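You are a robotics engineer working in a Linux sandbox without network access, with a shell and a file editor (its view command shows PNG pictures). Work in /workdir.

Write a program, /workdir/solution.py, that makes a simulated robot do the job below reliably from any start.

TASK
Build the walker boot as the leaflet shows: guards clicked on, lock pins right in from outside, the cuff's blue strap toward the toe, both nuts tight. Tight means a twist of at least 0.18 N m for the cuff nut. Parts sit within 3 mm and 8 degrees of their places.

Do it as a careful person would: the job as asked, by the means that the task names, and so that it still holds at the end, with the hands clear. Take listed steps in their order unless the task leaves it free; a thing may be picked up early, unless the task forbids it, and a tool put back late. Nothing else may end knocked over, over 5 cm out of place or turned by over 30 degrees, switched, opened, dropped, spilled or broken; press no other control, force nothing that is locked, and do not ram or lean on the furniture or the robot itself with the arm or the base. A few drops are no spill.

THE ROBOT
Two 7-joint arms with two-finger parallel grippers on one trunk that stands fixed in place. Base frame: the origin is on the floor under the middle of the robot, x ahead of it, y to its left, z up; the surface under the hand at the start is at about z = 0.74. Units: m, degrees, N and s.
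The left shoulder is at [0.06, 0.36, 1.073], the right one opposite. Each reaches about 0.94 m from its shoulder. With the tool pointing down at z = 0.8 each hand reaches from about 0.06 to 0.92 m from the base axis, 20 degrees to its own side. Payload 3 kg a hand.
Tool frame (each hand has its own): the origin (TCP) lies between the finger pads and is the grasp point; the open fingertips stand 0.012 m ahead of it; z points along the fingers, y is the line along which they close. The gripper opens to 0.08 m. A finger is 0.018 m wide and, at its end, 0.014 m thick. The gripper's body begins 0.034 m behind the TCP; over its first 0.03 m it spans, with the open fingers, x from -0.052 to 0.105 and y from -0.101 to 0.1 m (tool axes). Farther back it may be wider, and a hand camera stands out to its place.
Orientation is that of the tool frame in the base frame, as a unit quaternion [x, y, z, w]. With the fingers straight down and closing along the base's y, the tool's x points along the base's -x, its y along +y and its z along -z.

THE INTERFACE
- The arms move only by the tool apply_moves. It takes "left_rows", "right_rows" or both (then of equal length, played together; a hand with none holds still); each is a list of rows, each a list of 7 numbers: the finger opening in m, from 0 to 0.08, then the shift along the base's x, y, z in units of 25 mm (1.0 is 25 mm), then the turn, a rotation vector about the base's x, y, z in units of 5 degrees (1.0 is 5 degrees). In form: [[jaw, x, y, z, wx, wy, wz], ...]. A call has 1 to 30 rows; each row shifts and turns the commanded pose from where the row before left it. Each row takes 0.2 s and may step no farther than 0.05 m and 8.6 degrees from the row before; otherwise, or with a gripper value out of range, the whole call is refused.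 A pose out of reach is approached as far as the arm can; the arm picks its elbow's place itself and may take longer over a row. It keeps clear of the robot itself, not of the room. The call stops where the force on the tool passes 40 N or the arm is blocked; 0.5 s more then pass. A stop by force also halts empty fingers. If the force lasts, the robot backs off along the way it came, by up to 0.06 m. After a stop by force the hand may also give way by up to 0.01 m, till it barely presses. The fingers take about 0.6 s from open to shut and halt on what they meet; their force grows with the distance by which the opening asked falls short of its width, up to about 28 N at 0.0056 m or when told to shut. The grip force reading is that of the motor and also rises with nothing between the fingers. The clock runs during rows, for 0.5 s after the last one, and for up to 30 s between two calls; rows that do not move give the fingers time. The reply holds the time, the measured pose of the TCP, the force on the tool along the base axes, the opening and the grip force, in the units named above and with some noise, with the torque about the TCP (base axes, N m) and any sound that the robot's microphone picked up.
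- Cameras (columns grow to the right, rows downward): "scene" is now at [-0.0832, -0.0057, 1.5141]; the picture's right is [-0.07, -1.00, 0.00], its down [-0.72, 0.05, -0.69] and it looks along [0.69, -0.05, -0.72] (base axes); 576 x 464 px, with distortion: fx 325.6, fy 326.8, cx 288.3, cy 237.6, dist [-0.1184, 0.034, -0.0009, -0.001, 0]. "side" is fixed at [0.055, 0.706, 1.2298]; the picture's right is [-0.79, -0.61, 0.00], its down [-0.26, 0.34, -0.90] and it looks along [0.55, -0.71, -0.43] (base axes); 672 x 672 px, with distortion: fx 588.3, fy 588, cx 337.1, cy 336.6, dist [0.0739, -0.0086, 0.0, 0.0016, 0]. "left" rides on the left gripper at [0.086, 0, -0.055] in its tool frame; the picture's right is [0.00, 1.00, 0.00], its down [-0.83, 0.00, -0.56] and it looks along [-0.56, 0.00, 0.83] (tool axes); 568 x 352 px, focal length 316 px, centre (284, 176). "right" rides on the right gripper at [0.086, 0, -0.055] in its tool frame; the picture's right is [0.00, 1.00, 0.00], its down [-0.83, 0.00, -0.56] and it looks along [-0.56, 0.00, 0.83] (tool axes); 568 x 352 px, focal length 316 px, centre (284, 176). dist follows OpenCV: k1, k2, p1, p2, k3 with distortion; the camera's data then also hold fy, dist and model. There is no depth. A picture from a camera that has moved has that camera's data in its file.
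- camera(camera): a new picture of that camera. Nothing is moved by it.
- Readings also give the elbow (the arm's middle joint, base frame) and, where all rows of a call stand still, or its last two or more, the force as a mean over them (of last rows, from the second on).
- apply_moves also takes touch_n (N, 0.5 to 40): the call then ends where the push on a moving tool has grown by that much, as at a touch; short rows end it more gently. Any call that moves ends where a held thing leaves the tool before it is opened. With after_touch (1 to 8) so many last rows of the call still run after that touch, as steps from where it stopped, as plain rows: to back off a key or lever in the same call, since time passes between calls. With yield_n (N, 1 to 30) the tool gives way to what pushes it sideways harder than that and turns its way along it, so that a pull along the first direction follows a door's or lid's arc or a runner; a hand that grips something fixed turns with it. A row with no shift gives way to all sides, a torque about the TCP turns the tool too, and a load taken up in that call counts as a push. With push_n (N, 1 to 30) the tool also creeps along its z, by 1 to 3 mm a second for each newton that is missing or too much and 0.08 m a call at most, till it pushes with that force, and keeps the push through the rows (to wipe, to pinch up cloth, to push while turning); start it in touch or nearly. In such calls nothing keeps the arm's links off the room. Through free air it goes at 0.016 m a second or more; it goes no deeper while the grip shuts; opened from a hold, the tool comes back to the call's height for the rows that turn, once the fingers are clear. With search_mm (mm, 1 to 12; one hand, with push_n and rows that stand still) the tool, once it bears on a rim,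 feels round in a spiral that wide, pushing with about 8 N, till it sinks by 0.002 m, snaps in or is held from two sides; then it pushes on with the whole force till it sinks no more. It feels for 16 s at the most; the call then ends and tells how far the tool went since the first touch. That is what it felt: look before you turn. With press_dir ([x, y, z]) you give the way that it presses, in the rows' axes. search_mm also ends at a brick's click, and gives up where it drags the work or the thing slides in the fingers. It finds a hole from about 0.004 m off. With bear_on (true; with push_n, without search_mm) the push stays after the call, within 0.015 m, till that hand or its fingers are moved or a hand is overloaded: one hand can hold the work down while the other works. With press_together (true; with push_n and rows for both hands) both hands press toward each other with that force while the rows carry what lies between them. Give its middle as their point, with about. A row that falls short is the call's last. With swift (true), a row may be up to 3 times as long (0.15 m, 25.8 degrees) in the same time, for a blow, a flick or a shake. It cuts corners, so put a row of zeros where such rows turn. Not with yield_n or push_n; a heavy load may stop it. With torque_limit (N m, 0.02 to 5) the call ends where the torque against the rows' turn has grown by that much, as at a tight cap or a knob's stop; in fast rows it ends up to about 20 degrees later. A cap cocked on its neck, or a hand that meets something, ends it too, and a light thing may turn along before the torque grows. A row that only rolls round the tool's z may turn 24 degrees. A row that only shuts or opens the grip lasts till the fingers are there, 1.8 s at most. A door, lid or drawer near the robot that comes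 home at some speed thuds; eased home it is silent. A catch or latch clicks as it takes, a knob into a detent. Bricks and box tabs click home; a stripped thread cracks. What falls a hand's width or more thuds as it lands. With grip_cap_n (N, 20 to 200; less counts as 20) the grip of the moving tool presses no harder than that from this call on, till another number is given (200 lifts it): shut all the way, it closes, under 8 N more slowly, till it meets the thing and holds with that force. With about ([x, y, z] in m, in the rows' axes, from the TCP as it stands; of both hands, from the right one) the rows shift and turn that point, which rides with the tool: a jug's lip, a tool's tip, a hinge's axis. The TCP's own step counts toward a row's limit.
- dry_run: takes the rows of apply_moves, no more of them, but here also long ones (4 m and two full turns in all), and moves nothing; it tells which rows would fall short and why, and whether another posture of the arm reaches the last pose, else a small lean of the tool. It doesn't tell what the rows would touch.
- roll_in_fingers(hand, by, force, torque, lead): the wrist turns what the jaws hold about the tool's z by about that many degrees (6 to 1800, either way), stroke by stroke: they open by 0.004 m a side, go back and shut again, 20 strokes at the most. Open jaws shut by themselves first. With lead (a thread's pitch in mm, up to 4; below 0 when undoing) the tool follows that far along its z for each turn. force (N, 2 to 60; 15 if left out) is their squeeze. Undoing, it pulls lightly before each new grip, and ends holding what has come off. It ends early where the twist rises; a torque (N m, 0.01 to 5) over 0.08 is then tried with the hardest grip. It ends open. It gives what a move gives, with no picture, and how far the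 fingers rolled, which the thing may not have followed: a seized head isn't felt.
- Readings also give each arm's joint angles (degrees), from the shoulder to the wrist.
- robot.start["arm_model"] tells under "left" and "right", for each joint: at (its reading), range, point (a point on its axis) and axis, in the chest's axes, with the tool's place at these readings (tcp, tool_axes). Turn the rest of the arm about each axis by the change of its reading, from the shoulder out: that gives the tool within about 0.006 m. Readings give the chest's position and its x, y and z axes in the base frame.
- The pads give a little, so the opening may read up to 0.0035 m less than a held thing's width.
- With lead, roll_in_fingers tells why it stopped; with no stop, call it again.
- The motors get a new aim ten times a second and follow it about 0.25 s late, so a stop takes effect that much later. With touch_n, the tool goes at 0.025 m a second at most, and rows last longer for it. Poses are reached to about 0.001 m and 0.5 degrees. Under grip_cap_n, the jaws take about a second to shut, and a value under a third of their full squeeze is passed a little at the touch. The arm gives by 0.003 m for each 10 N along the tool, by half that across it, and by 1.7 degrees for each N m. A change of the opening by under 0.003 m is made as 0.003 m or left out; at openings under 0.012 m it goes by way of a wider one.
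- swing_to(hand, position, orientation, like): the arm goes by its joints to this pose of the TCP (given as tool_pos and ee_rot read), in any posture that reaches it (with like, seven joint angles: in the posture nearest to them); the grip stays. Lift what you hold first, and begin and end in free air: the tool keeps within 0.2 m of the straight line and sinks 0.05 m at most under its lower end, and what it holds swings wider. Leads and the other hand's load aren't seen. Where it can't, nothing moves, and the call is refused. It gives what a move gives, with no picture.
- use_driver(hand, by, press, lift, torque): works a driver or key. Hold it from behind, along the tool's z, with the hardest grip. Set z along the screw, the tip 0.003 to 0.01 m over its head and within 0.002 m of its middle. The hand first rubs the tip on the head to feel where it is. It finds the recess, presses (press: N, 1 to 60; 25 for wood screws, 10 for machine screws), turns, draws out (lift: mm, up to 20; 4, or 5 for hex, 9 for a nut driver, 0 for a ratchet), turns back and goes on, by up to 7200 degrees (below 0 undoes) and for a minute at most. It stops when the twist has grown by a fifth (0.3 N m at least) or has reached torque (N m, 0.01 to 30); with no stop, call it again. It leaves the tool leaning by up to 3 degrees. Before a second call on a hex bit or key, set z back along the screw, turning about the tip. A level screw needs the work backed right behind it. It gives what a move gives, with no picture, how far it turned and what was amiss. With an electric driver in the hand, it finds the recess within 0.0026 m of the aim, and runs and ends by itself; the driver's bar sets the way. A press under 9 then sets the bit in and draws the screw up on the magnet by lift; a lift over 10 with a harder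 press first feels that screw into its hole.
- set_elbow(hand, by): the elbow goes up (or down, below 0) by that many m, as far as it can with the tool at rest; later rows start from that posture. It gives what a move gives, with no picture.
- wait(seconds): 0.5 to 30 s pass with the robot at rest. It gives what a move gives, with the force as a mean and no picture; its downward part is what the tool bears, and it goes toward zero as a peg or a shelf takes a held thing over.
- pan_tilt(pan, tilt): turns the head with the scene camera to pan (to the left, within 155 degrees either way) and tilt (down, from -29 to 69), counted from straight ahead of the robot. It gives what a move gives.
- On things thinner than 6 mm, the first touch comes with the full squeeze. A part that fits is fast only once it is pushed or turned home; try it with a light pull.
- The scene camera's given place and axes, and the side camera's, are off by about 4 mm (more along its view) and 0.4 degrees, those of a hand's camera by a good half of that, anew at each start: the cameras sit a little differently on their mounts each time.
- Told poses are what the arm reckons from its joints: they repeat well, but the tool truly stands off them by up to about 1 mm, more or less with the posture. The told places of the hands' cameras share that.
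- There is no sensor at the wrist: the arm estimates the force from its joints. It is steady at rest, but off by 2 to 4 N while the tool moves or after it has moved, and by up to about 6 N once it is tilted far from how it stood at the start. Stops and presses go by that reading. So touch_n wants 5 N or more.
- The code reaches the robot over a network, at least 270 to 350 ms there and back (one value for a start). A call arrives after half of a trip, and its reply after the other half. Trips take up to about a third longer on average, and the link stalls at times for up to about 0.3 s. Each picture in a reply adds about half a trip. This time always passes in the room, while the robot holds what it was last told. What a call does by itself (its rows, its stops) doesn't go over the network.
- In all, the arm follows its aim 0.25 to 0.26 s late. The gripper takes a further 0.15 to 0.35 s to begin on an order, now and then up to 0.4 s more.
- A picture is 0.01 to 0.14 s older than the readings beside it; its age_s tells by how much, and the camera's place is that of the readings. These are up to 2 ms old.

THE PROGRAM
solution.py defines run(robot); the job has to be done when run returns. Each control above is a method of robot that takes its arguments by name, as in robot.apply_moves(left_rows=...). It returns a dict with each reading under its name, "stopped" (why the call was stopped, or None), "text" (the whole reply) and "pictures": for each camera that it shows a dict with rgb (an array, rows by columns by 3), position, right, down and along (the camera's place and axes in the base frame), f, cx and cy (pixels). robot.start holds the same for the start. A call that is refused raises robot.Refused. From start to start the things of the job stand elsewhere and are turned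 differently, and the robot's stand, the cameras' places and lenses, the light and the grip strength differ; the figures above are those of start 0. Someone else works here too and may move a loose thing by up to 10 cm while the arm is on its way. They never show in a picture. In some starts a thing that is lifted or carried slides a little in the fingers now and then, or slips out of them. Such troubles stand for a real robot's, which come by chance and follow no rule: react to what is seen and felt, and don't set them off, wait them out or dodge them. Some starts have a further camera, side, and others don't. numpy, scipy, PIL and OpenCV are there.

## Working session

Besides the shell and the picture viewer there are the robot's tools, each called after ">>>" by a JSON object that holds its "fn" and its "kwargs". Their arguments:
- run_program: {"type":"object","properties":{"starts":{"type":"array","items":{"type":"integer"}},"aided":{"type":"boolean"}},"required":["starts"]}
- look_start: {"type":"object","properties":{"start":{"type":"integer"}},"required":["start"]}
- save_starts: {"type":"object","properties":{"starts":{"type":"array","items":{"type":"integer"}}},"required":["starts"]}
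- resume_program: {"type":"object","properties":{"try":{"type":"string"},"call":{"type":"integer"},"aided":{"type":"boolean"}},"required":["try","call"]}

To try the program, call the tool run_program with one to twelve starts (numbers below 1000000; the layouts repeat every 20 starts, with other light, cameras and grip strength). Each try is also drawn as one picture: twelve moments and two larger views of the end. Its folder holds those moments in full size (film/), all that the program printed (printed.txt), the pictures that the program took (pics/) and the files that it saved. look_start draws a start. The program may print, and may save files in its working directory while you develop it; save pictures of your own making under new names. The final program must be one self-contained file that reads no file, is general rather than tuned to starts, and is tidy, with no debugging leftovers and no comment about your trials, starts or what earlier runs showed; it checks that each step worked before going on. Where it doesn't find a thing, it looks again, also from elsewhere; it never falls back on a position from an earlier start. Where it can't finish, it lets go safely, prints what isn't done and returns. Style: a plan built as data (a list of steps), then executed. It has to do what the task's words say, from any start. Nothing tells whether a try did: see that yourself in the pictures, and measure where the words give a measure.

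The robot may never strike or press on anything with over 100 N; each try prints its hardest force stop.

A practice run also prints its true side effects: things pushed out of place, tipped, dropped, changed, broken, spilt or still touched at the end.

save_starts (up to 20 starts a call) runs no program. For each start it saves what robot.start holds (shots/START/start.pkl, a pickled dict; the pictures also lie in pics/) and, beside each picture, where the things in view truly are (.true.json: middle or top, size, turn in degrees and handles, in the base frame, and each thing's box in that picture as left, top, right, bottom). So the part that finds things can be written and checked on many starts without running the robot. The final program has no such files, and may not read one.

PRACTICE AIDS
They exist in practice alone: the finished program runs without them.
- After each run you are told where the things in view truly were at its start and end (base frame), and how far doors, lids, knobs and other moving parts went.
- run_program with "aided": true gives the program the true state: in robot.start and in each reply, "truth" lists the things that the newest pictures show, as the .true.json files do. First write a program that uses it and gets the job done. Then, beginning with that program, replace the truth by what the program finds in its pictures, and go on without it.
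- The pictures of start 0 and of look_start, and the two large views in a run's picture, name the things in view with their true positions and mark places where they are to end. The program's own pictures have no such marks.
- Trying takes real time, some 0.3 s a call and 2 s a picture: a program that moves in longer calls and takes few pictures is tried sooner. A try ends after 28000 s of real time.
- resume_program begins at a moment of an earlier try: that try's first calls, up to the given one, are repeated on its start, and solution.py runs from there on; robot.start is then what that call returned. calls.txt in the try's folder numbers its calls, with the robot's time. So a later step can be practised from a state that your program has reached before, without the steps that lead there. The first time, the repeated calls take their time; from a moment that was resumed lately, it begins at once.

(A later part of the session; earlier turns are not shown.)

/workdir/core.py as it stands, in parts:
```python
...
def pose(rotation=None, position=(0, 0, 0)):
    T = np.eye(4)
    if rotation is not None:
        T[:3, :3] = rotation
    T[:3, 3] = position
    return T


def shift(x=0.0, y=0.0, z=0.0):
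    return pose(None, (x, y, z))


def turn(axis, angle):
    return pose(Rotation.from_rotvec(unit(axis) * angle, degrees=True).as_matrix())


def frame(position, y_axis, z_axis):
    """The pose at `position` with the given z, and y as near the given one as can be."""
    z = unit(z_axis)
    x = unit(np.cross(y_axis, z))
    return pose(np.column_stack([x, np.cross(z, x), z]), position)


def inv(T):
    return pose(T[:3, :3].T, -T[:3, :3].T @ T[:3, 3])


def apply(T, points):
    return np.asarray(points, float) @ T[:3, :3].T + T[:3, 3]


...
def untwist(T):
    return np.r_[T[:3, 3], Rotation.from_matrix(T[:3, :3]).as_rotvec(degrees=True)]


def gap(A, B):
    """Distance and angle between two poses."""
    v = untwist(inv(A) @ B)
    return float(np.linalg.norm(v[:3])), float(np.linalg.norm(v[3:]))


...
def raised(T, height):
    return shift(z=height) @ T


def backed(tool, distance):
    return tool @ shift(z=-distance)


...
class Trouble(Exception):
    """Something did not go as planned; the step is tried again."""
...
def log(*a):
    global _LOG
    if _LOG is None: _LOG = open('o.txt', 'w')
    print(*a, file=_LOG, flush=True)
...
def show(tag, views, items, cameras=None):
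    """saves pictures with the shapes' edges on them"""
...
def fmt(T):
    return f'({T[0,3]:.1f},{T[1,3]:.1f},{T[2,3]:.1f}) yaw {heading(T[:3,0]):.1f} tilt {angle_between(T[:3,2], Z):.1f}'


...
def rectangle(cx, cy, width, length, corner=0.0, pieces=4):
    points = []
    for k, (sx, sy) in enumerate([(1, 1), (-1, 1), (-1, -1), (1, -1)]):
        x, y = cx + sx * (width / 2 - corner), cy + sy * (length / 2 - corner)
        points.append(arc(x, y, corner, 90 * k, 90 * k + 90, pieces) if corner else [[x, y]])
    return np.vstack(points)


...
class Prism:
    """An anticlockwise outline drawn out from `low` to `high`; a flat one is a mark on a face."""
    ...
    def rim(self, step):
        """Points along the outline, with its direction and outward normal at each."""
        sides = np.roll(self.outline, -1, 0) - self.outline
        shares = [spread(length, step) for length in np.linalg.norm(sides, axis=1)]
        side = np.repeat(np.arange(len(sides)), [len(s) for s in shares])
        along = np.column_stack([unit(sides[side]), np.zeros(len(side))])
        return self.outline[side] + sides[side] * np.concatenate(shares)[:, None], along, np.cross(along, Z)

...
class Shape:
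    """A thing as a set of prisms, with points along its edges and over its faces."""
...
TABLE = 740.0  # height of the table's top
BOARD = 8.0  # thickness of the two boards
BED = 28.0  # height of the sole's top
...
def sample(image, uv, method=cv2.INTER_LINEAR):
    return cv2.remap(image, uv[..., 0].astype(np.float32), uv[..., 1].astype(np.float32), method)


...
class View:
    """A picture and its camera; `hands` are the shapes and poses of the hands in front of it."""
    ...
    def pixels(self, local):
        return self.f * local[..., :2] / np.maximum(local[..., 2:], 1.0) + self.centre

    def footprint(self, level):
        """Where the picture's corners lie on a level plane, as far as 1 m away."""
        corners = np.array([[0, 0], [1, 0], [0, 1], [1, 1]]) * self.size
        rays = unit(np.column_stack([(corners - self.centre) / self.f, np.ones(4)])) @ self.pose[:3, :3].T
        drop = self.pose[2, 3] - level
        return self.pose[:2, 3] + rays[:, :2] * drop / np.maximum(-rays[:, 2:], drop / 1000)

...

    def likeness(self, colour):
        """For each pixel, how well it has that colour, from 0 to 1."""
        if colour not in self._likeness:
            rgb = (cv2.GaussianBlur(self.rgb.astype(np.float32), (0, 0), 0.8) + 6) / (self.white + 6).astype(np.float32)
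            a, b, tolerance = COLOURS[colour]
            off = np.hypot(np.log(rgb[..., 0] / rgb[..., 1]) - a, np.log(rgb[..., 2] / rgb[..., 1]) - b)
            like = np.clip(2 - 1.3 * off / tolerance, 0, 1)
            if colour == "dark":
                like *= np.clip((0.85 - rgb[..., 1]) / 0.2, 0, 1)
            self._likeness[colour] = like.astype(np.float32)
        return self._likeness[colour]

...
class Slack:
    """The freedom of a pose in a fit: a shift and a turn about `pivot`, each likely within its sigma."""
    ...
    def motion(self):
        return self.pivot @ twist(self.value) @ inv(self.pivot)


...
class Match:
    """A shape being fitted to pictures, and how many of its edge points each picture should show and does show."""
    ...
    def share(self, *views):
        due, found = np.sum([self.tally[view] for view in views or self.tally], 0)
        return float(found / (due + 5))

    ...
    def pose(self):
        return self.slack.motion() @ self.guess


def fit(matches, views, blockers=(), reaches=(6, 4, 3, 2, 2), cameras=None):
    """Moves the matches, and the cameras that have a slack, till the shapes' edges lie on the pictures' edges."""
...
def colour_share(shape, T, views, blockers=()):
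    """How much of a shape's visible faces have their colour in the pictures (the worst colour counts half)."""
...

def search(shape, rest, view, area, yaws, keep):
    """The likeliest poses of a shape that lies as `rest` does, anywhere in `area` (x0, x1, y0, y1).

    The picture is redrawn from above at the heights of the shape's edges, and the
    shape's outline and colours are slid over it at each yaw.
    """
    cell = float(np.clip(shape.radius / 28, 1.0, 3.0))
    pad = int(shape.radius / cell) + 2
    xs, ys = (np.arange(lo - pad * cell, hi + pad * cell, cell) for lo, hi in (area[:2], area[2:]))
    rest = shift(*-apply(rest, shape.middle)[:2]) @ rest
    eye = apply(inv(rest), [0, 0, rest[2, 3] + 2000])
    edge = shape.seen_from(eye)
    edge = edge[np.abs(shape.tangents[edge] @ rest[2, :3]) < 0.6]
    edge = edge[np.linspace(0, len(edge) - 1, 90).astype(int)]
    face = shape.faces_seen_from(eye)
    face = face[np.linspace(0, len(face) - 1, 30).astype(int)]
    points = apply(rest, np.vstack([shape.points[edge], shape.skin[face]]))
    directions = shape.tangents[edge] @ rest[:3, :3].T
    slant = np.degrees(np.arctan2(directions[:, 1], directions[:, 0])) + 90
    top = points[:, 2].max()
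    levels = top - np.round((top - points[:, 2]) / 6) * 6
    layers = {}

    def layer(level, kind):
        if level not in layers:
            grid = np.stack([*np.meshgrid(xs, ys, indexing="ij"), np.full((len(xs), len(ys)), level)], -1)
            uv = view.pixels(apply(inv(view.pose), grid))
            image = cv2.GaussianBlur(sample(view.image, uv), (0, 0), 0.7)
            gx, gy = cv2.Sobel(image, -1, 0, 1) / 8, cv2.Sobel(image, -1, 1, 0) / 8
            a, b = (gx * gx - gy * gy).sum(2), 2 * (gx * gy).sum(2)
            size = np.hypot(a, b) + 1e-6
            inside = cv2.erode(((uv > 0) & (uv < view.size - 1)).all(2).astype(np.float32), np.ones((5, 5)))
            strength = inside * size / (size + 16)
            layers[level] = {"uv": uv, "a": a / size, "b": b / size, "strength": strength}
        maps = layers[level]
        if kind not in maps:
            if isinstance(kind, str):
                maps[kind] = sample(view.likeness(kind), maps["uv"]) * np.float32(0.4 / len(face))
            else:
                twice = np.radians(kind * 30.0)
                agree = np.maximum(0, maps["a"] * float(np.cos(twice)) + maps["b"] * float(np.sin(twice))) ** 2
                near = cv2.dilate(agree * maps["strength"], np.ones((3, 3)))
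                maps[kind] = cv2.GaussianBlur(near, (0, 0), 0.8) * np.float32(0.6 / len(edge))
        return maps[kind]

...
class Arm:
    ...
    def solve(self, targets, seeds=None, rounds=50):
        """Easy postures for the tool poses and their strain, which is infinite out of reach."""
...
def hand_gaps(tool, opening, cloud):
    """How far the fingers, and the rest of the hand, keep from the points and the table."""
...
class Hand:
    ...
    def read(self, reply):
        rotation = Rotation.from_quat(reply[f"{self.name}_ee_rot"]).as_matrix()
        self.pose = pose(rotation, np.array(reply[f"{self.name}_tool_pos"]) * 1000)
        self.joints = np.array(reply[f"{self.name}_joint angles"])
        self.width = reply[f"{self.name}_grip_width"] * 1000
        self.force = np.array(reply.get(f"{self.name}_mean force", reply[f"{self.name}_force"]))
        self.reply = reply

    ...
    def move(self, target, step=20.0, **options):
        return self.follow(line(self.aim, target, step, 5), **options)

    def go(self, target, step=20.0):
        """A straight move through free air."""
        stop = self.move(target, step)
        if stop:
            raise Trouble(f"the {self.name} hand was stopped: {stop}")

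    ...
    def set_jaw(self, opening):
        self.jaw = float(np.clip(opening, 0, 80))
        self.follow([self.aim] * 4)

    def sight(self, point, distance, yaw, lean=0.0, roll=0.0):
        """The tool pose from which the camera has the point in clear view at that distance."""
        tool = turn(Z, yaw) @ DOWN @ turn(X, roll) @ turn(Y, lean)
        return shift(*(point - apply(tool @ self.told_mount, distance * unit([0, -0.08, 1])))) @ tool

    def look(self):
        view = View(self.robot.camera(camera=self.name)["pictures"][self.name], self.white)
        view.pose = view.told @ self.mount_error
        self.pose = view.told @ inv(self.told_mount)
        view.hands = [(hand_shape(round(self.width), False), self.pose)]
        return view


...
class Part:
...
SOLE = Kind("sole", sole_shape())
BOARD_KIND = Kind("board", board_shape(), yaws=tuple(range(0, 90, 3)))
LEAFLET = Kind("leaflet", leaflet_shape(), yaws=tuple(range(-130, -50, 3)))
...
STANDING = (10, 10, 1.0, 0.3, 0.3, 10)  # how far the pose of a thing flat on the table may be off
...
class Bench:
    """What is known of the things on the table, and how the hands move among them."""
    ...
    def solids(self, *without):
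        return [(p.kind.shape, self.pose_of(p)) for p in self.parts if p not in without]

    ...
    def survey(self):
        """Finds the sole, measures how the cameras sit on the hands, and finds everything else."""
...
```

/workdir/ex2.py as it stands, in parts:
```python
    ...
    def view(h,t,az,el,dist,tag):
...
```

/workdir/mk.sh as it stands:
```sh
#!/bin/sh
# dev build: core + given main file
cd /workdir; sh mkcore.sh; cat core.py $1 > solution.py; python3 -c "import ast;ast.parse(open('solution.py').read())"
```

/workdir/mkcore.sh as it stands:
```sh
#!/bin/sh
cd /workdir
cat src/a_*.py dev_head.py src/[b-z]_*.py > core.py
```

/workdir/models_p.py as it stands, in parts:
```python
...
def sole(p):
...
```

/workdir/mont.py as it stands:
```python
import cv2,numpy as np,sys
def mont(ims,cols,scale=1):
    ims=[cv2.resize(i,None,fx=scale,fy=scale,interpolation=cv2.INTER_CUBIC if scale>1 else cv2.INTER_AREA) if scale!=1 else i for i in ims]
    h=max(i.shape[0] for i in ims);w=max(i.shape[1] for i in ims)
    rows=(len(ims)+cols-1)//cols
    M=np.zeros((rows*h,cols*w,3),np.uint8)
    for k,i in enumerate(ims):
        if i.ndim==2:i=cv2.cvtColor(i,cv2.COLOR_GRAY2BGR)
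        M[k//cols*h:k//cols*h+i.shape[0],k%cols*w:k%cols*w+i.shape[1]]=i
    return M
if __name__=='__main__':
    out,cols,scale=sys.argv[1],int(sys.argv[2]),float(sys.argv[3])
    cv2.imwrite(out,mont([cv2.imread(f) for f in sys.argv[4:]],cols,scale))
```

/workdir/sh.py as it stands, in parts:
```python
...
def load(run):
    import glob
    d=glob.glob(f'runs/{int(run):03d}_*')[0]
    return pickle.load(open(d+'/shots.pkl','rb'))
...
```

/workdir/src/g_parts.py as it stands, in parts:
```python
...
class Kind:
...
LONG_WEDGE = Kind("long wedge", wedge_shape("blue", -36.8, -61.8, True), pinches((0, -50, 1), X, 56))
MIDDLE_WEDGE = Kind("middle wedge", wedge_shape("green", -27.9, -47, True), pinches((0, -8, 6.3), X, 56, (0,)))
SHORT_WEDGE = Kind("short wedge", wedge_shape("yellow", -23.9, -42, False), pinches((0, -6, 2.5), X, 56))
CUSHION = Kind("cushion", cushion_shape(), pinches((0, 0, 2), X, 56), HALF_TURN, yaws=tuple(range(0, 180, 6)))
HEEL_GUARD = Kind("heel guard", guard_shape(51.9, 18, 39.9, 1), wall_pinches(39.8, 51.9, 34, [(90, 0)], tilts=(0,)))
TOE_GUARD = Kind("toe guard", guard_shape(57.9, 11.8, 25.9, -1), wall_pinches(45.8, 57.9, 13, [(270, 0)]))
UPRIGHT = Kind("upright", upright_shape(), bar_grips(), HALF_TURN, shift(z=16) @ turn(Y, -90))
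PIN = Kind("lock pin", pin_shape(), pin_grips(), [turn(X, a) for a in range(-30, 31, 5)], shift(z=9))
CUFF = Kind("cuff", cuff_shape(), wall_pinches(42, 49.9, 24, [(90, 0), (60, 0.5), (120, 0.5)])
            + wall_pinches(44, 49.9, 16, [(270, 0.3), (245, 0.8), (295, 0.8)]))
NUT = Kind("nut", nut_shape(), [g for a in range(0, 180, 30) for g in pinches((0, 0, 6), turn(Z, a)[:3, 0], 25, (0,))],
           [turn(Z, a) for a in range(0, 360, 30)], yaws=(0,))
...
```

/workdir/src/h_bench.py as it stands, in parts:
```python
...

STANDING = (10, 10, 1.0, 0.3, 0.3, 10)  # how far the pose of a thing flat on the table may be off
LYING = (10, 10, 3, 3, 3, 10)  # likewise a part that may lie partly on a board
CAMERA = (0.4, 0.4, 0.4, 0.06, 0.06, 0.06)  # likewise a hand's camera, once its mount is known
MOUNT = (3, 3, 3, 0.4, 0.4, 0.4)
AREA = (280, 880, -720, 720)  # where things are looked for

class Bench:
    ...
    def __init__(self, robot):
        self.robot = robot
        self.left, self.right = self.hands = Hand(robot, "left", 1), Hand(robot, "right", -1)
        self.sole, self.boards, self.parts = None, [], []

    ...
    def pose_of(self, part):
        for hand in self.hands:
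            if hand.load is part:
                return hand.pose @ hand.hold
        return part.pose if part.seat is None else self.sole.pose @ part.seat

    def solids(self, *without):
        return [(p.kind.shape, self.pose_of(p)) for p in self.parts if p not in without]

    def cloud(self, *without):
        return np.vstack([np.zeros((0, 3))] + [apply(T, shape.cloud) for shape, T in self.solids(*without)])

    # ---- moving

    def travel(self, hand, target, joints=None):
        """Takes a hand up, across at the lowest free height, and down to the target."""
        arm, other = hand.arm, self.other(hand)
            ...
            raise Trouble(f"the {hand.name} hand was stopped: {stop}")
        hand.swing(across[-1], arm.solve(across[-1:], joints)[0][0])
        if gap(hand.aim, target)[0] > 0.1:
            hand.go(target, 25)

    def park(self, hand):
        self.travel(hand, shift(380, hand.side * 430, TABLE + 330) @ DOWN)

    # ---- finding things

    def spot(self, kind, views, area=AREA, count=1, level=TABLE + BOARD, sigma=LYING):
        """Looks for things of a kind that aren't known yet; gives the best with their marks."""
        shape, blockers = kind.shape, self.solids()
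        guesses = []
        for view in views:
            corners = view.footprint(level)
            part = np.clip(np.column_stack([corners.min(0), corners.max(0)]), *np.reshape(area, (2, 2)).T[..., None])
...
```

View /workdir/v/a.png

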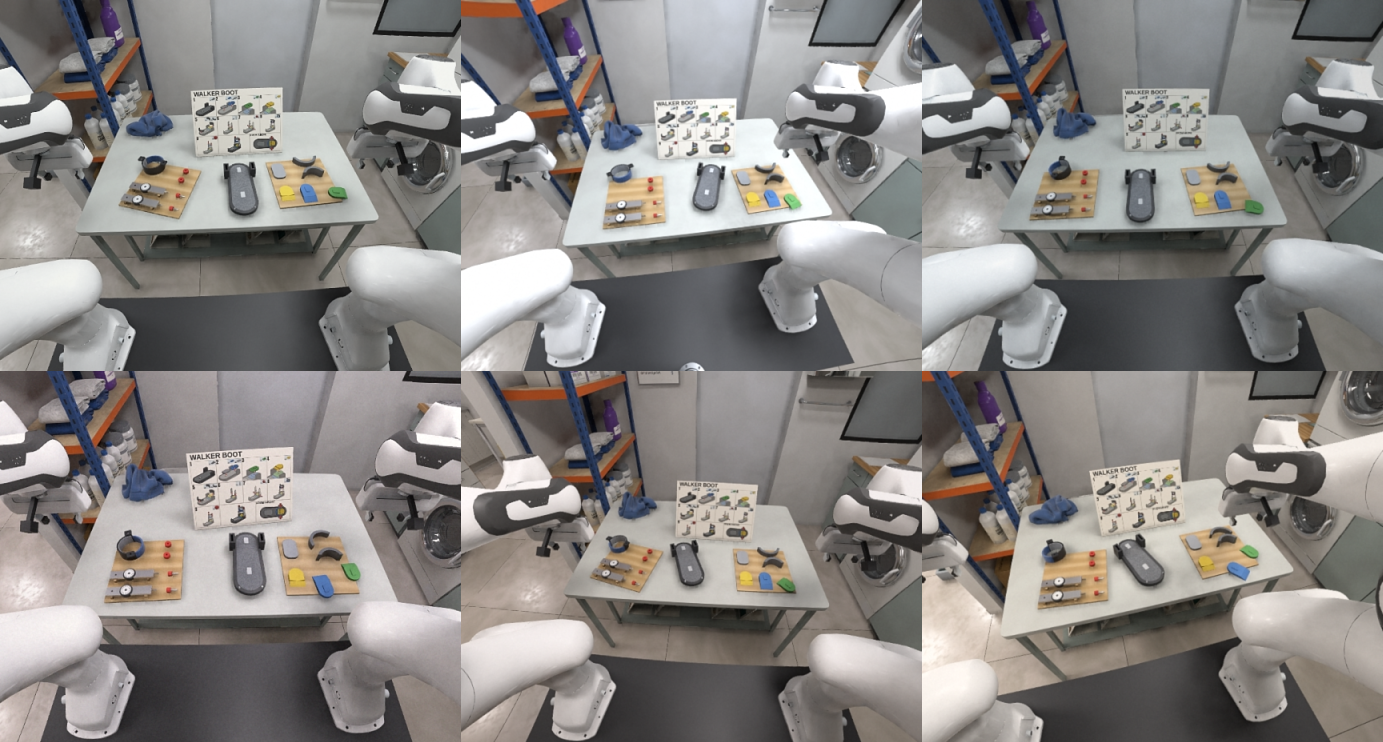

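```bash
cd /workdir && python3 - <<'E'
p='/workdir/src/d_vision.py'
s=open(p).read()
s=s.replace('''    def likeness(self, colour):''','''    def free_of(self, solids):
        """A picture that is 0 where the solids show and 1 elsewhere."""
        free = np.ones(self.size[::-1], np.uint8)
        for shape, T in solids + self.hands:
            for prism in shape.prisms:
                M = inv(self.pose) @ T @ prism.frame
                rims = [apply(M, np.insert(prism.outline, 2, z, 1)) for z in (prism.low, prism.high)]
                if min(rim[:, 2].min() for rim in rims) > 5:
                    low, high = (self.pixels(rim).round().astype(np.int32) for rim in rims)
                    for polygon in (low, high, *np.stack([low, high, np.roll(high, 1, 0), np.roll(low, 1, 0)], 1)):
                        cv2.fillPoly(free, [polygon], 0)
        return cv2.erode(free, np.ones((3, 3))).astype(np.float32)

    def likeness(self, colour):''')
s=s.replace('def search(shape, rest, view, area, yaws, keep):','def search(shape, rest, view, area, yaws, keep, known):')
s=s.replace('''    layers = {}

''','''    free = view.free_of(known)
    layers = {}

''')
s=s.replace('''            inside = cv2.erode(((uv > 0) & (uv < view.size - 1)).all(2).astype(np.float32), np.ones((5, 5)))
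            strength = inside * size / (size + 16)
            layers[level] = {"uv": uv, "a": a / size, "b": b / size, "strength": strength}''','''            inside = cv2.erode(sample(free, uv), np.ones((3, 3)))
            strength = inside * size / (size + 16)
            layers[level] = {"uv": uv, "inside": inside, "a": a / size, "b": b / size, "strength": strength}''')
s=s.replace('''maps[kind] = sample(view.likeness(kind), maps["uv"]) * np.float32(0.4 / len(face))''','''maps[kind] = sample(view.likeness(kind), maps["uv"]) * maps["inside"] * np.float32(0.4 / len(face))''')
s=s.replace('''            grid = np.stack([*np.meshgrid(xs, ys, indexing="ij"), np.full((len(xs), len(ys)), level)], -1)
            uv = view.pixels(apply(inv(view.pose), grid))
''','''            to_camera = inv(view.pose).astype(np.float32)
            local = xs[:, None, None] * to_camera[:3, 0] + ys[:, None] * to_camera[:3, 1] + apply(to_camera, level * Z)
            uv = view.pixels(local)
''')
s=s.replace('cell = float(np.clip(shape.radius / 28, 1.0, 3.0))','cell = float(np.clip(shape.radius / 28, 1.3, 4.0))')
open(p,'w').write(s)
E
cat > t3.py <<'E'
import sys
from core import *
import core,pickle,time,json
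core.log=lambda *a:print(*a) if len(sys.argv)>1 else None
class R: pass
for s in (3,7,10,14,13):
    d=pickle.load(open(f'runs/009_start{s}/survey.pkl','rb')); r=R(); r.start=d['start']; b=Bench(r)
    scene=View(d['pics'][0][2]); tr={}
    for p in d['pics']:
        for t in (p[3]['things'] if isinstance(p[3],dict) else p[3]): tr[t['name']]=t
    t0=time.time()
    for kind,area in ((SOLE,(300,850,-350,350)),(BOARD_KIND,(300,850,0,600)),(BOARD_KIND,(300,850,-650,-100)),(LEAFLET,(600,1100,-350,350))):
        sh=kind.shape
        g=search(sh,shift(z=740),scene,area,kind.yaws,4,[] if kind is BOARD_KIND else b.solids())
        o=[]
        for sc,T in g:
            m=Match.free(sh,T,STANDING); fit([m],[scene],[],(4,3,2,2)); o.append((m.share()*colour_share(sh,m.pose,[scene]),sc,m.share(),m.pose))
        o.sort(key=lambda x:-x[0]); b.parts.append(Part(kind,o[0][3]))
        print(s,kind.name,[tuple(round(float(v),2) for v in x[:3]) for x in o[:3]],fmt(o[0][3]),round(time.time()-t0,1))
    print({k:(v['centre'],v['yaw']) for k,v in tr.items() if 'leaf' in k or 'sole' in k})
E
sh mkcore.sh; python3 t3.py
```

```text
3 sole [(0.56, 0.79, 0.8), (0.3, 0.72, 0.31), (0.23, 0.72, 0.24)] (596.9,-81.5,740.8) yaw -87.7 tilt 0.2 0.2
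3 board [(0.5, 0.75, 0.76), (0.29, 0.57, 0.52), (0.27, 0.5, 0.41)] (622.1,256.0,740.9) yaw 73.3 tilt 0.5 0.2
3 board [(0.41, 0.65, 0.8), (0.34, 0.6, 0.66), (0.16, 0.55, 0.43)] (634.5,-351.1,740.7) yaw 3.7 tilt 0.4 0.3
3 leaflet [(0.61, 0.76, 0.64), (0.44, 0.7, 0.46), (0.42, 0.72, 0.44)] (831.8,-90.0,741.7) yaw -88.3 tilt 0.2 0.6
{'boot sole': ([0.594, -0.077, 0.773], -88.0), 'boot leaflet': ([0.918, -0.083, 0.873], -88.0)}
7 sole [(0.56, 0.79, 0.77), (0.26, 0.7, 0.42), (0.18, 0.55, 0.35)] (536.0,-172.5,739.3) yaw -109.9 tilt 0.3 0.2
7 board [(0.56, 0.69, 0.83), (0.55, 0.75, 0.82), (0.36, 0.62, 0.73)] (502.6,173.5,740.2) yaw 90.4 tilt 0.2 0.2
7 board [(0.32, 0.65, 0.76), (0.31, 0.61, 0.74), (0.2, 0.6, 0.62)] (499.9,-446.5,740.7) yaw 1.9 tilt 0.5 0.3
7 leaflet [(0.55, 0.74, 0.57), (0.41, 0.71, 0.43), (0.4, 0.68, 0.42)] (756.5,-148.6,741.0) yaw -95.2 tilt 0.1 0.6
{'boot sole': ([0.538, -0.169, 0.773], -110.0), 'boot leaflet': ([0.851, -0.152, 0.873], -94.0)}
10 sole [(0.68, 0.85, 0.8), (0.32, 0.76, 0.43), (0.23, 0.63, 0.26)] (517.9,37.9,739.6) yaw -89.8 tilt 0.2 0.2
10 board [(0.47, 0.72, 0.74), (0.41, 0.63, 0.63), (0.34, 0.61, 0.66)] (534.6,365.9,740.5) yaw 2.7 tilt 0.2 0.2
10 board [(0.39, 0.61, 0.81), (0.36, 0.54, 0.74), (0.14, 0.54, 0.37)] (560.7,-297.5,740.4) yaw 6.2 tilt 0.2 0.3
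10 leaflet [(0.56, 0.74, 0.59), (0.39, 0.69, 0.4), (0.39, 0.69, 0.4)] (817.1,-83.6,741.3) yaw -91.6 tilt 0.1 0.6
{'boot sole': ([0.52, 0.037, 0.773], -90.0), 'boot leaflet': ([0.909, -0.089, 0.873], -90.0)}
14 sole [(0.74, 0.87, 0.81), (0.35, 0.79, 0.44), (0.35, 0.65, 0.48)] (460.1,-76.0,738.3) yaw -89.0 tilt 0.7 0.2
14 board [(0.54, 0.74, 0.87), (0.48, 0.69, 0.76), (0.28, 0.59, 0.58)] (440.0,296.9,740.6) yaw 2.5 tilt 0.4 0.2
14 board [(0.37, 0.62, 0.79), (0.35, 0.65, 0.74), (0.17, 0.49, 0.44)] (453.3,-333.3,739.7) yaw 89.9 tilt 0.2 0.3
14 leaflet [(0.67, 0.78, 0.7), (0.45, 0.71, 0.47), (0.4, 0.76, 0.41)] (664.2,-75.1,739.9) yaw -83.7 tilt 0.4 0.6
{'boot sole': ([0.467, -0.083, 0.773], -89.0), 'boot leaflet': ([0.764, -0.07, 0.873], -83.0)}
13 sole [(0.59, 0.8, 0.78), (0.29, 0.71, 0.3), (0.29, 0.75, 0.45)] (620.1,63.9,739.8) yaw -72.9 tilt 0.2 0.2
13 board [(0.46, 0.49, 0.76), (0.46, 0.71, 0.75), (0.19, 0.53, 0.4)] (602.3,357.5,740.8) yaw -14.7 tilt 0.4 0.2
13 board [(0.36, 0.62, 0.85), (0.36, 0.67, 0.84), (0.19, 0.57, 0.59)] (604.8,-297.4,741.0) yaw 89.6 tilt 0.5 0.3
13 leaflet [(0.61, 0.72, 0.64), (0.45, 0.69, 0.47), (0.44, 0.67, 0.44)] (819.7,-62.3,741.2) yaw -93.0 tilt 0.2 0.6
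{'boot sole': ([0.624, 0.069, 0.773], -73.0), 'boot leaflet': ([0.915, -0.062, 0.873], -92.0)}
```

```bash
cd /workdir && python3 - <<'E'
p='/workdir/src/h_bench.py'
s=open(p).read()
s=s[:s.index('    # ---- finding things')]
s=s.replace('''    def solids(self, *without):
        return [(p.kind.shape, self.pose_of(p)) for p in self.parts if p not in without]

    def cloud(self, *without):
        return np.vstack([np.zeros((0, 3))] + [apply(T, shape.cloud) for shape, T in self.solids(*without)])
''','''    def solids(self, *without):
        return [(p.kind.shape, self.pose_of(p)) for p in self.parts if p not in without]

    def cloud(self, *without):
        solids = self.solids(*without) + [(p.kind.shape, p.pose) for p in self.boards + self.rests]
        return np.vstack([np.zeros((0, 3))] + [apply(T, shape.cloud) for shape, T in solids])

    def boot(self):
        return [self.sole] + [p for p in self.parts if p.seat is not None]
''').replace('self.sole, self.boards, self.parts = None, [], []','self.sole, self.parts, self.boards, self.rests = None, [], [], []')
s+='''    def view_from(self, hand, point, distance, yaw, lean, roll=0.0):
        """A picture of the point, or None if the hand can't get there. Angles are mirrored for the right hand."""
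        target = hand.sight(point, distance, hand.side * yaw, lean, hand.side * roll)
        (joints,), (strain,) = hand.arm.solve([target])
        if strain > 3 or min(hand_gaps(target, 80, self.cloud(hand.load))) < 30:
            return None
        self.travel(hand, target, joints)
        return hand.look()

    def scene(self):
        return View(self.robot.camera(camera="scene")["pictures"]["scene"])

    # ---- finding things

    def spot(self, kind, view, views, area=AREA, level=TABLE + BOARD, sigma=LYING):
        """The best mark and pose of a new thing of this kind: searched for in one view, then fitted to all."""
        shape, known = kind.shape, self.solids()
        corners = view.footprint(level)
        area = np.clip(np.column_stack([corners.min(0), corners.max(0)]), *np.reshape(area, (2, 2)).T[..., None])
        best = 0.0, None
        if (area[:, 1] - area[:, 0]).min() > 20:
            for score, T in search(shape, raised(kind.rest, level), view, area.ravel(), kind.yaws, 3, known):
                match = Match.free(shape, T, sigma)
                fit([match], views, known, (4, 3, 2, 2))
                mark = match.share() * np.sqrt(colour_share(shape, match.pose, views, known))
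                log(f"     {kind.name} search {score:.2f} share {match.share():.2f} mark {mark:.2f} {fmt(match.pose)}")  #DBG
                best = max(best, (mark, match.pose), key=lambda b: b[0])
        return best

    def refit(self, part, views, sigma=LYING, reaches=(7, 5, 3, 2, 2)):
        match = Match.free(part.kind.shape, part.pose, sigma)
        fit([match], views, self.solids(part), reaches, {view: Slack(CAMERA) for view in views})
        return match

    def survey(self):
        """Finds the large things, measures how the cameras sit on the hands, and then finds the parts."""
        for hand in self.hands:
            self.park(hand)
        scene = self.scene()
        self.sole = Part(SOLE, self.spot(SOLE, scene, [scene], level=TABLE, sigma=STANDING)[1])
        self.parts.append(self.sole)
        for hand in self.hands:
            area = (*AREA[:2], *sorted((self.sole.pose[1, 3] + hand.side * 130, hand.side * 700)))
            self.boards.append(Part(BOARD_KIND, self.spot(BOARD_KIND, scene, [scene], area, TABLE, STANDING)[1]))
        leaflet = Part(LEAFLET, self.spot(LEAFLET, scene, [scene], (550, 1150, -400, 400), TABLE, STANDING)[1])
        self.parts.append(leaflet)
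        near, wide = {}, {}
        for hand, board in zip(self.hands, self.boards):
            near[hand] = [v for s in SOLE_SIGHTS if (v := self.view_from(hand, apply(self.sole.pose, BED * Z), *s))]
            wide[hand] = [v for offset, *s in BOARD_SIGHTS
                          if (v := self.view_from(hand, board.pose[:3, 3] + np.multiply(offset, (1, hand.side, 1)), *s))]
            hand.white = np.median([view.white for view in near[hand] + wide[hand]], 0)
            for view in near[hand] + wide[hand]:
                view.white = hand.white
            self.park(hand)
        self.calibrate({hand: near[hand] + wide[hand] for hand in self.hands})
        for hand, board in zip(self.hands, self.boards):
            board.pose = self.refit(board, wide[hand], FLAT, (12, 8, 4, 2)).pose
        for kind, count, hand in STOCK:
            hand = self.left if hand > 0 else self.right
            x, y = self.boards[self.hands.index(hand)].pose[:2, 3]
            for _ in range(count):
                for view in wide[hand]:
                    mark, T = self.spot(kind, view, wide[hand], (x - 220, x + 250, y - 240, y + 240))
                    if mark > 0.5:
                        self.parts.append(Part(kind, T))
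                        break
        self.rests = [Part(REST, p.pose @ (turn(Z, 180) if p.pose[2, 0] < 0 else pose())) for p in self.parts if p.kind is UPRIGHT]
        for p in self.parts: log(p.kind.name, fmt(p.pose), apply(p.pose, p.kind.shape.middle).round(1))  #DBG
        show('survey', [scene] + wide[self.left][:1] + wide[self.right][:1], self.solids() + [(p.kind.shape, p.pose) for p in self.rests + self.boards])  #DBG

    def calibrate(self, views):
        """Fits the sole and both cameras' mounts to pictures from several sides."""
        mounts = {hand: Slack(MOUNT) for hand in self.hands}
        cameras = {view: mounts[hand] for hand in self.hands for view in views[hand]}
        match = Match.free(SOLE.shape, self.sole.pose, FLAT)
        fit([match], list(cameras), [], (14, 10, 6, 4, 3, 2, 2), cameras)
        self.sole.pose = match.pose
        for hand in self.hands:
            hand.mount_error = mounts[hand].motion()
            log('mount', hand.name, mounts[hand].value, [round(match.share(v), 2) for v in views[hand]])  #DBG
            for view in views[hand]:
                view.pose = view.told @ hand.mount_error

    def confirm(self, part, views):
        """Corrects a loose part's pose from close pictures."""
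        match = self.refit(part, views)
        log(f"  confirm {part.kind.name} {[round(match.share(v), 2) for v in views]} {fmt(match.pose)} moved {np.round(gap(part.pose, match.pose), 1)}")  #DBG
        if match.share(views[-1]) < 0.4:
            show('lost', views[-1:], [(part.kind.shape, match.pose)])  #DBG
            raise Trouble(f"the {part.kind.name} is not where it was")
        part.pose = match.pose

    def measure(self, hand, views, tag=''):
        """Fits the boot, and the part in the hand, to the pictures."""
        slack = Slack(FLAT, shift(*apply(self.sole.pose, (0, 40, BED))))
        boot = [Match(p.kind.shape, self.pose_of(p), slack) for p in self.boot()]
        held = Match(hand.load.kind.shape, self.pose_of(hand.load), Slack(HELD, hand.pose))
        cameras = {view: Slack(CAMERA) for view in views[1:]}
        fit(boot + [held], views, [], (10, 6, 4, 3, 2), cameras)
        log(f"  measure boot {[[m.tally[v] for v in views] for m in boot[:1]]} {slack.value} held {[held.tally[v] for v in views]} {held.slack.value}")  #DBG
        show(tag, views, [(m.shape, m.pose) for m in [held] + boot], cameras)  #DBG
        self.sole.pose, hand.hold = boot[0].pose, inv(hand.pose) @ held.pose


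'''
s=s.replace('''STANDING = (10, 10, 1.0, 0.3, 0.3, 10)  # how far the pose of a thing flat on the table may be off
''','''STANDING = (10, 10, 0.01, 0.001, 0.001, 10)  # how far the pose of a thing on the table may be off
FLAT = (10, 10, 0.1, 0.02, 0.02, 10)
HELD = (2, 0.1, 2, 0.2, 3, 0.2)
''').replace('''AREA = (280''','''SOLE_SIGHTS = ((330, 0, -8), (260, -45, 0), (290, -90, 5), (290, -10, 22, -8), (260, 25, 5, 20), (190, -10, -5))
BOARD_SIGHTS = (((20, 0, 0), 420, 0, 18), ((-20, 30, 0), 420, 0, 5, -20), ((40, 30, 0), 420, 0, 10, 20))
AREA = (280''')
open(p,'w').write(s)
p='/workdir/src/g_parts.py'
s=open(p).read()
s=s[:s.index('STOCK =')]+'''REST = Kind("upright's rest", Shape([Prism(rectangle(-10, 0, 12, 52), z - 7, z + 7, "wood") for z in (22, 137)]))
STOCK = [(LONG_WEDGE, 1, -1), (MIDDLE_WEDGE, 1, -1), (SHORT_WEDGE, 1, -1), (CUSHION, 1, -1), (HEEL_GUARD, 1, -1),
         (TOE_GUARD, 1, -1), (CUFF, 1, 1), (UPRIGHT, 2, 1), (NUT, 2, 1), (PIN, 2, 1)]


'''
open(p,'w').write(s)
E
cat > src/i_build.py <<'E'
# ---------------------------------------------------------------- picking and placing

@dataclass(eq=False)
class Choice:
    """Who takes which part how, and the pose in which it is to arrive."""
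    cost: float
    hand: Hand
    part: Part
    grip: Grip
    twin: np.ndarray
    pick_joints: np.ndarray
    place_joints: np.ndarray


class Builder(Bench):

    def choose(self, parts, goal, entry, hands=None):
        """The easiest free way to bring one of the parts to the goal, which it enters from `entry`."""
        kind = parts[0].kind
        ways = [(grip, twin) for grip in kind.grips for twin in kind.twins]
        choices = []
        for hand in hands or self.hands:
            places, place_strain = hand.arm.solve([goal @ twin @ grip.pose for grip, twin in ways])
            for part in parts:
                picks, pick_strain = hand.arm.solve([part.pose @ grip.pose for grip in kind.grips])
                for k, (grip, twin) in enumerate(ways):
                    g = k // len(kind.twins)
                    cost = grip.cost + pick_strain[g] + place_strain[k]
                    if cost < 8:
                        choices.append(Choice(cost, hand, part, grip, twin, picks[g], places[k]))
        best, penalties = None, {}
        clouds = {part: self.cloud(part) for part in parts}
        for c in sorted(choices, key=lambda c: c.cost):
            if best and c.cost > best.cost:
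                break
            cloud, grip = clouds[c.part], c.grip
            if (c.part, grip) not in penalties:
                pick = c.part.pose @ grip.pose
                own = hand_gaps(pick, 0, apply(c.part.pose, kind.shape.cloud))[1]
                penalties[c.part, grip] = crowding([backed(pick, d) for d in (0, 15, 40, 100)] + [raised(pick, 40)],
                                                   grip.width + grip.spare, cloud) + (np.inf if own < 2 else 0)
            c.cost += penalties[c.part, grip]
            if np.isfinite(c.cost):
                place = goal @ c.twin @ grip.pose
                way = [shift(*entry * s) @ place for s in (0, 0.33, 0.67, 1)]
                way += [raised(way[-1], h) for h in (30, 60, 100)] + [backed(place, d) for d in (20, 45)]
                c.cost += crowding(way, grip.width + 2, cloud)
            if np.isfinite(c.cost) and (best is None or c.cost < best.cost):
                best = c
        if best: log(f"  choose {kind.name}: {best.hand.name} grip {kind.grips.index(best.grip)} twin {untwist(best.twin)[3:]} cost {best.cost:.2f} of {len(choices)} q {best.pick_joints.round()} {best.place_joints.round()}")  #DBG
        return best

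    def pick(self, choice):
        hand, part, grip = choice.hand, choice.part, choice.grip
        hand.jaw = 80.0
        self.travel(hand, backed(part.pose @ grip.pose, 100) @ shift(y=25), choice.pick_joints)
        views = [hand.look()]
        self.confirm(part, views)
        hand.go(backed(part.pose @ grip.pose, 40))
        views.append(hand.look())
        self.confirm(part, views)
        show('pick', views[-1:], [(part.kind.shape, part.pose)])  #DBG
        hand.set_jaw(grip.width + grip.spare)
        target = part.pose @ grip.pose
        hand.go(backed(target, 20))
        hand.move(target, 4, touch_n=8)
        hand.set_jaw(0)
        if not grip.width - 5 < hand.width < grip.width + 3:
            raise Trouble(f"the {part.kind.name} was not gripped")
        hand.load, hand.hold = part, inv(grip.pose)
        hand.go(raised(hand.aim, 30), 8)

    def tool_for(self, hand, seat):
        return self.sole.pose @ seat @ inv(hand.hold)

    def short_of(self, hand, seat):
        """How the held part stands from its seat, in the sole's frame."""
        return (inv(self.sole.pose) @ hand.pose @ hand.hold - seat)[:3, 3]

    def release(self, hand, seat, spare=5.0):
        part = hand.load
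        hand.set_jaw(hand.width + 2 + spare)
        hand.load, part.seat = None, seat
        hand.go(backed(hand.aim, 15), 5)
        hand.go(backed(hand.aim, 30))

    def inspect(self, hand, part, views):
        """How a part on the boot stands from its seat."""
        slack = Slack(FLAT, shift(*apply(self.sole.pose, (0, 40, BED))))
        boot = [Match(p.kind.shape, self.pose_of(p), slack) for p in self.boot() if p is not part]
        match = Match.free(part.kind.shape, self.pose_of(part), (3, 3, 3, 3, 3, 3))
        cameras = {view: Slack(CAMERA) for view in views}
        fit(boot + [match], views, [], (8, 5, 3, 2, 2), cameras)
        self.sole.pose = boot[0].pose
        off = untwist(inv(self.pose_of(part)) @ match.pose)
        log(f"  inspect {part.kind.name} off {off} share {match.share():.2f} sole {boot[0].share():.2f} {slack.value}")  #DBG
        show('inspect', views, [(m.shape, m.pose) for m in [match] + boot], cameras)  #DBG
        return off


def crowding(tools, opening, cloud):
    """A penalty for how close a hand comes to things in these poses; infinite if it would touch."""
    fingers, body = np.min([hand_gaps(tool, opening, cloud) for tool in tools], 0)
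    return np.inf if fingers < -1 or body < 4 else max(0.0, 18 - body) / 10


E
cat > m3.py <<'E'
def run(robot):
    b = Builder(robot)
    b.survey(); log('real', _tm.time() - _T0)
    for kind, seat, press in ((LONG_WEDGE, shift(0, 94, 28), 0), (CUSHION, shift(0, -49, 28), 0), (MIDDLE_WEDGE, shift(0, 94, 39), 0), (SHORT_WEDGE, shift(0, 94, 50), 0),
                       (HEEL_GUARD, shift(0, 90, 28), 25), (TOE_GUARD, shift(0, -82, 28), 25)):
        log('==', kind.name)
        c = b.choose([p for p in b.parts if p.kind is kind], b.sole.pose @ seat, 30 * Z)
        hand = c.hand; seat = seat @ c.twin
        b.pick(c)
        b.travel(hand, raised(b.tool_for(hand, seat), 40), c.place_joints)
        b.measure(hand, [hand.look()], 'hover')
        hand.go(raised(b.tool_for(hand, seat), 12), 10)
        b.measure(hand, [hand.look()], 'low')
        hand.go(raised(b.tool_for(hand, seat), 10), 10)
        hand.move(raised(b.tool_for(hand, seat), -3), 1.5, touch_n=6)
        log('  short', b.short_of(hand, seat))
        if press:
            for k in range(6):
                hand.move(raised(hand.aim, -1.5)); log('  short', b.short_of(hand, seat))
                if abs(hand.force[2]) > 25: break
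            hand.move(raised(hand.pose, 0.5))
        b.release(hand, seat, 2)
        hand.jaw = 80
        v = [hand.look()]; hand.go(backed(hand.aim, 60) @ shift(y=40)); v.append(hand.look())
        b.inspect(hand, c.part, v)
        log('real', _tm.time() - _T0)
    b.park(hand)
E
sh mk.sh m3.py
```

```text
(no output)
```

>>> {"fn": "run_program", "kwargs": {"starts": [0]}}

```text
start 0: the program crashed; ended at 161 s after 85 calls; force stops 0; side effects: none; picture: runs/010_start0/film.png
truly, at the start (base frame, m): boot sole middle [0.627, -0.055, 0.773], turned -75.0 degrees; long heel wedge middle [0.518, -0.408, 0.755], turned -106.0 degrees; middle heel wedge middle [0.529, -0.51, 0.755], turned 53.0 degrees; short heel wedge middle [0.548, -0.313, 0.753], turned -88.0 degrees; forefoot cushion middle [0.68, -0.307, 0.753], turned -88.0 degrees; calf cuff middle [0.675, 0.314, 0.77], turned -96.0 degrees; boot upright middle [0.498, 0.316, 0.764], turned -33.0 degrees; lock pin middle [0.484, 0.176, 0.757], turned -96.0 degrees; boot upright middle [0.566, 0.309, 0.764], turned -33.0 degrees; lock pin middle [0.552, 0.17, 0.757], turned -96.0 degrees; toe guard middle [0.722, -0.446, 0.761], turned -88.0 degrees; heel guard middle [0.645, -0.448, 0.768], turned -88.0 degrees; cuff nut middle [0.636, 0.191, 0.757], turned 174.0 degrees; cuff nut middle [0.69, 0.185, 0.757], turned 174.0 degrees; boot left board middle [0.598, 0.27, 0.75], turned -96.0 degrees; boot right board middle [0.618, -0.401, 0.744], turned -88.0 degrees
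truly, at the end (base frame, m): boot sole middle [0.627, -0.055, 0.773], turned -75.0 degrees; long heel wedge middle [0.707, -0.034, 0.779], turned -75.0 degrees; middle heel wedge middle [0.529, -0.51, 0.755], turned 53.0 degrees; short heel wedge middle [0.548, -0.313, 0.753], turned -88.0 degrees; forefoot cushion middle [0.68, -0.307, 0.753], turned -88.0 degrees; calf cuff middle [0.675, 0.314, 0.77], turned -96.0 degrees; boot upright middle [0.498, 0.316, 0.764], turned -33.0 degrees; lock pin middle [0.484, 0.176, 0.757], turned -96.0 degrees; boot upright middle [0.566, 0.309, 0.764], turned -33.0 degrees; lock pin middle [0.552, 0.17, 0.757], turned -96.0 degrees; toe guard middle [0.722, -0.446, 0.761], turned -88.0 degrees; heel guard middle [0.645, -0.448, 0.768], turned -88.0 degrees; cuff nut middle [0.636, 0.191, 0.757], turned 174.0 degrees; cuff nut middle [0.69, 0.185, 0.757], turned 174.0 degrees; boot leaflet middle [0.958, -0.042, 0.873], turned -95.0 degrees; boot left board middle [0.598, 0.27, 0.75], turned -96.0 degrees
Traceback (most recent call last):
  File "solution.py", line 1203, in run
    c = b.choose([p for p in b.parts if p.kind is kind], b.sole.pose @ seat, 30 * Z)
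  File "solution.py", line 1109, in choose
    kind = parts[0].kind
           ~~~~~^^^
IndexError: list index out of range
```

```bash
cd /workdir && cat > lo.sh <<'E'
#!/bin/sh
# lo.sh RUN [start]: the log without the plain moves
cat runs/0*$1_start$2*/o.txt | grep -vE "rows [0-9]+ \{\} .*w [0-9.]+ +$|swing ->.* dq [0-9] +$|  travel " | cut -c1-${W:-200}
E
sh lo.sh 10 | grep -v "search 0.[0-9]* share 0.[0-3]"; python3 mont.py v/a.png 2 0.7 runs/010_start0/dbg/00[1-9].jpg
```

```text
     sole search 0.81 share 0.76 mark 0.67 (623.1,-58.0,740.0) yaw -75.7 tilt 0.0
     sole search 0.74 share 0.40 mark 0.33 (612.4,-60.3,740.0) yaw 102.5 tilt 0.0
     board search 0.72 share 0.78 mark 0.61 (592.7,262.3,740.0) yaw 83.8 tilt 0.0
     board search 0.62 share 0.80 mark 0.62 (591.8,262.9,740.0) yaw -6.2 tilt 0.0
     board search 0.56 share 0.54 mark 0.37 (530.4,268.9,740.0) yaw 83.9 tilt 0.0
     board search 0.68 share 0.77 mark 0.55 (613.2,-400.7,740.0) yaw 1.2 tilt 0.0
     board search 0.64 share 0.81 mark 0.58 (608.7,-400.3,740.0) yaw 91.0 tilt 0.0
     board search 0.59 share 0.54 mark 0.34 (534.1,-401.6,740.0) yaw 0.1 tilt 0.0
   left swing -> [ 564.1  404.8 1046.6] q [  2.   2. -13. 118.  18.  74. -21.] dq 12  
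mount left [ 1.71  0.71  1.12 -0.07  0.02  0.49] [0.88, 0.86, 0.84, 0.91, 0.86, 0.77, 0.66, 0.86]
mount right [-2.03  0.52 -1.29 -0.14  0.22  0.12] [0.85, 0.89, 0.85, 0.86, 0.81, 0.87, 0.88, 0.74, 0.88]
     long wedge search 0.80 share 0.80 mark 0.77 (532.7,-412.3,748.5) yaw -106.0 tilt 1.8
     long wedge search 0.53 share 0.57 mark 0.54 (532.3,-412.2,748.5) yaw -110.0 tilt 0.8
     middle wedge search 0.76 share 0.71 mark 0.69 (523.8,-506.4,748.4) yaw 53.5 tilt 2.1
     short wedge search 0.88 share 0.85 mark 0.84 (553.7,-312.9,748.1) yaw -88.2 tilt 0.9
     short wedge search 0.61 share 0.54 mark 0.45 (557.1,-309.8,748.4) yaw 179.0 tilt 4.0
     short wedge search 0.61 share 0.65 mark 0.63 (553.6,-312.9,748.3) yaw -82.9 tilt 0.8
     heel guard search 0.90 share 0.85 mark 0.71 (611.1,-449.4,748.5) yaw -88.3 tilt 1.0
     heel guard search 0.84 share 0.58 mark 0.41 (749.6,-443.4,738.2) yaw 77.2 tilt 0.4
     heel guard search 0.84 share 0.54 mark 0.40 (750.9,-447.6,741.5) yaw 101.0 tilt 4.7
     toe guard search 0.86 share 0.89 mark 0.70 (758.4,-444.4,749.3) yaw -87.5 tilt 1.9
     toe guard search 0.76 share 0.64 mark 0.52 (758.2,-443.9,749.6) yaw -55.5 tilt 2.6
     toe guard search 0.75 share 0.69 mark 0.56 (757.9,-444.9,750.7) yaw -120.6 tilt 1.6
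     cuff search 0.89 share 0.81 mark 0.58 (676.3,314.4,746.9) yaw -95.7 tilt 0.3
     cuff search 0.77 share 0.49 mark 0.22 (676.3,314.1,747.4) yaw 84.6 tilt 1.6
     cuff search 0.69 share 0.58 mark 0.38 (676.2,314.0,747.0) yaw -134.0 tilt 0.1
     upright search 0.93 share 0.81 mark 0.78 (575.6,397.5,764.3) yaw -171.4 tilt 90.7
     upright search 0.91 share 0.82 mark 0.81 (507.6,404.3,764.0) yaw -87.9 tilt 90.4
     upright search 0.86 share 0.66 mark 0.63 (561.8,254.4,761.0) yaw -153.3 tilt 88.2
     upright search 0.93 share 0.81 mark 0.78 (575.6,397.5,764.3) yaw -171.4 tilt 90.7
     upright search 0.86 share 0.66 mark 0.63 (561.8,254.4,761.0) yaw -153.3 tilt 88.2
     nut search 0.84 share 0.84 mark 0.73 (691.8,184.7,747.4) yaw 0.1 tilt 1.5
     nut search 0.82 share 0.82 mark 0.71 (636.6,190.2,747.3) yaw 1.4 tilt 0.9
     nut search 0.82 share 0.82 mark 0.71 (636.6,190.2,747.3) yaw 1.4 tilt 0.9
     lock pin search 0.80 share 0.51 mark 0.47 (485.3,179.8,755.5) yaw -94.5 tilt 1.8
     lock pin search 0.80 share 0.56 mark 0.50 (553.5,173.0,755.6) yaw -93.7 tilt 1.7
     lock pin search 0.80 share 0.51 mark 0.47 (485.3,179.8,755.5) yaw -94.5 tilt 1.8
     lock pin search 0.82 share 0.55 mark 0.50 (485.0,180.0,755.9) yaw -96.0 tilt 2.4
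sole (626.6,-54.8,740.2) yaw -75.1 tilt 0.0 [627.5 -54.6 776.8]
leaflet (679.1,-127.2,740.0) yaw -103.5 tilt 0.0 [ 747.5 -143.6  873.4]
long wedge (532.7,-412.3,748.5) yaw -106.0 tilt 1.8 [ 518.4 -408.4  755. ]
middle wedge (523.8,-506.4,748.4) yaw 53.5 tilt 2.1 [ 530.  -510.8  754.8]
short wedge (553.7,-312.9,748.1) yaw -88.2 tilt 0.9 [ 548.8 -313.   753.3]
heel guard (611.1,-449.4,748.5) yaw -88.3 tilt 1.0 [ 645.8 -448.2  769. ]
toe guard (758.4,-444.4,749.3) yaw -87.5 tilt 1.9 [ 723.2 -446.2  761.3]
cuff (676.3,314.4,746.9) yaw -95.7 tilt 0.3 [676.3 314.3 769.3]
upright (507.6,404.3,764.0) yaw -87.9 tilt 90.4 [498.8 315.7 763.4]
upright (575.6,397.5,764.3) yaw -171.4 tilt 90.7 [566.9 308.9 763.2]
nut (691.8,184.7,747.4) yaw 0.1 tilt 1.5 [691.6 184.6 756.8]
nut (636.6,190.2,747.3) yaw 1.4 tilt 0.9 [636.5 190.1 756.7]
lock pin (553.5,173.0,755.6) yaw -93.7 tilt 1.7 [553.2 169.  755.6]
lock pin (485.0,180.0,755.9) yaw -96.0 tilt 2.4 [484.6 176.  755.9]
   [dbg 0 survey]
   [dbg 1 survey]
   [dbg 2 survey]
real 108.73005652427673
== long wedge
  choose long wedge: right grip 2 twin [0. 0. 0.] cost 3.03 of 8 q [ -8.  25.   9. 153.  30. -11. -14.] [ 26.  44.   2. 103. -10.  22.  21.]
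  confirm long wedge [0.78] (533.2,-412.7,747.8) yaw -106.0 tilt 0.4 moved [0.9 1.7]
  confirm long wedge [0.77, 0.76] (533.4,-412.9,747.7) yaw -106.1 tilt 0.2 moved [0.3 0.3]
   [dbg 3 pick]
   right rows 5 {'touch_n': 8} -> [ 482.9 -398.2  762.1] off [-0.1  0.2 -0.4] F [ 0.3 -2.4 -0.4] w 68.0  
  measure boot [[(283, 261)]] [-0.12 -0.17 -0.01  0.   -0.    0.04] held [(151, 79)] [ 3.27 -0.02 -2.82  0.13  0.83 -0.02]
   [dbg 4 hover]
  measure boot [[(168, 160)]] [ 0.1  -0.24 -0.08  0.   -0.01 -0.05] held [(148, 85)] [ 0.72  0.03 -0.48  0.05  0.06 -0.11]
   [dbg 5 low]
   right rows 9 {'touch_n': 6} -> [671.7 -43.3 785.4] off [0.5 0.  8. ] F [ 2.5 -2.2 -0.8] w 54.9 stopped in row 8 (right hand): the force on the tool changed by as much as was asked; the commanded po
  short [0.02 0.54 5.21]
  inspect long wedge off [ 0.45 -1.26  3.86 -1.59 -0.38  0.54] share 0.45 sole 0.86 [ 0.28  0.04 -0.01  0.   -0.   -0.04]
   [dbg 6 inspect]
   [dbg 7 inspect]
real 156.0031042098999
== cushion
```

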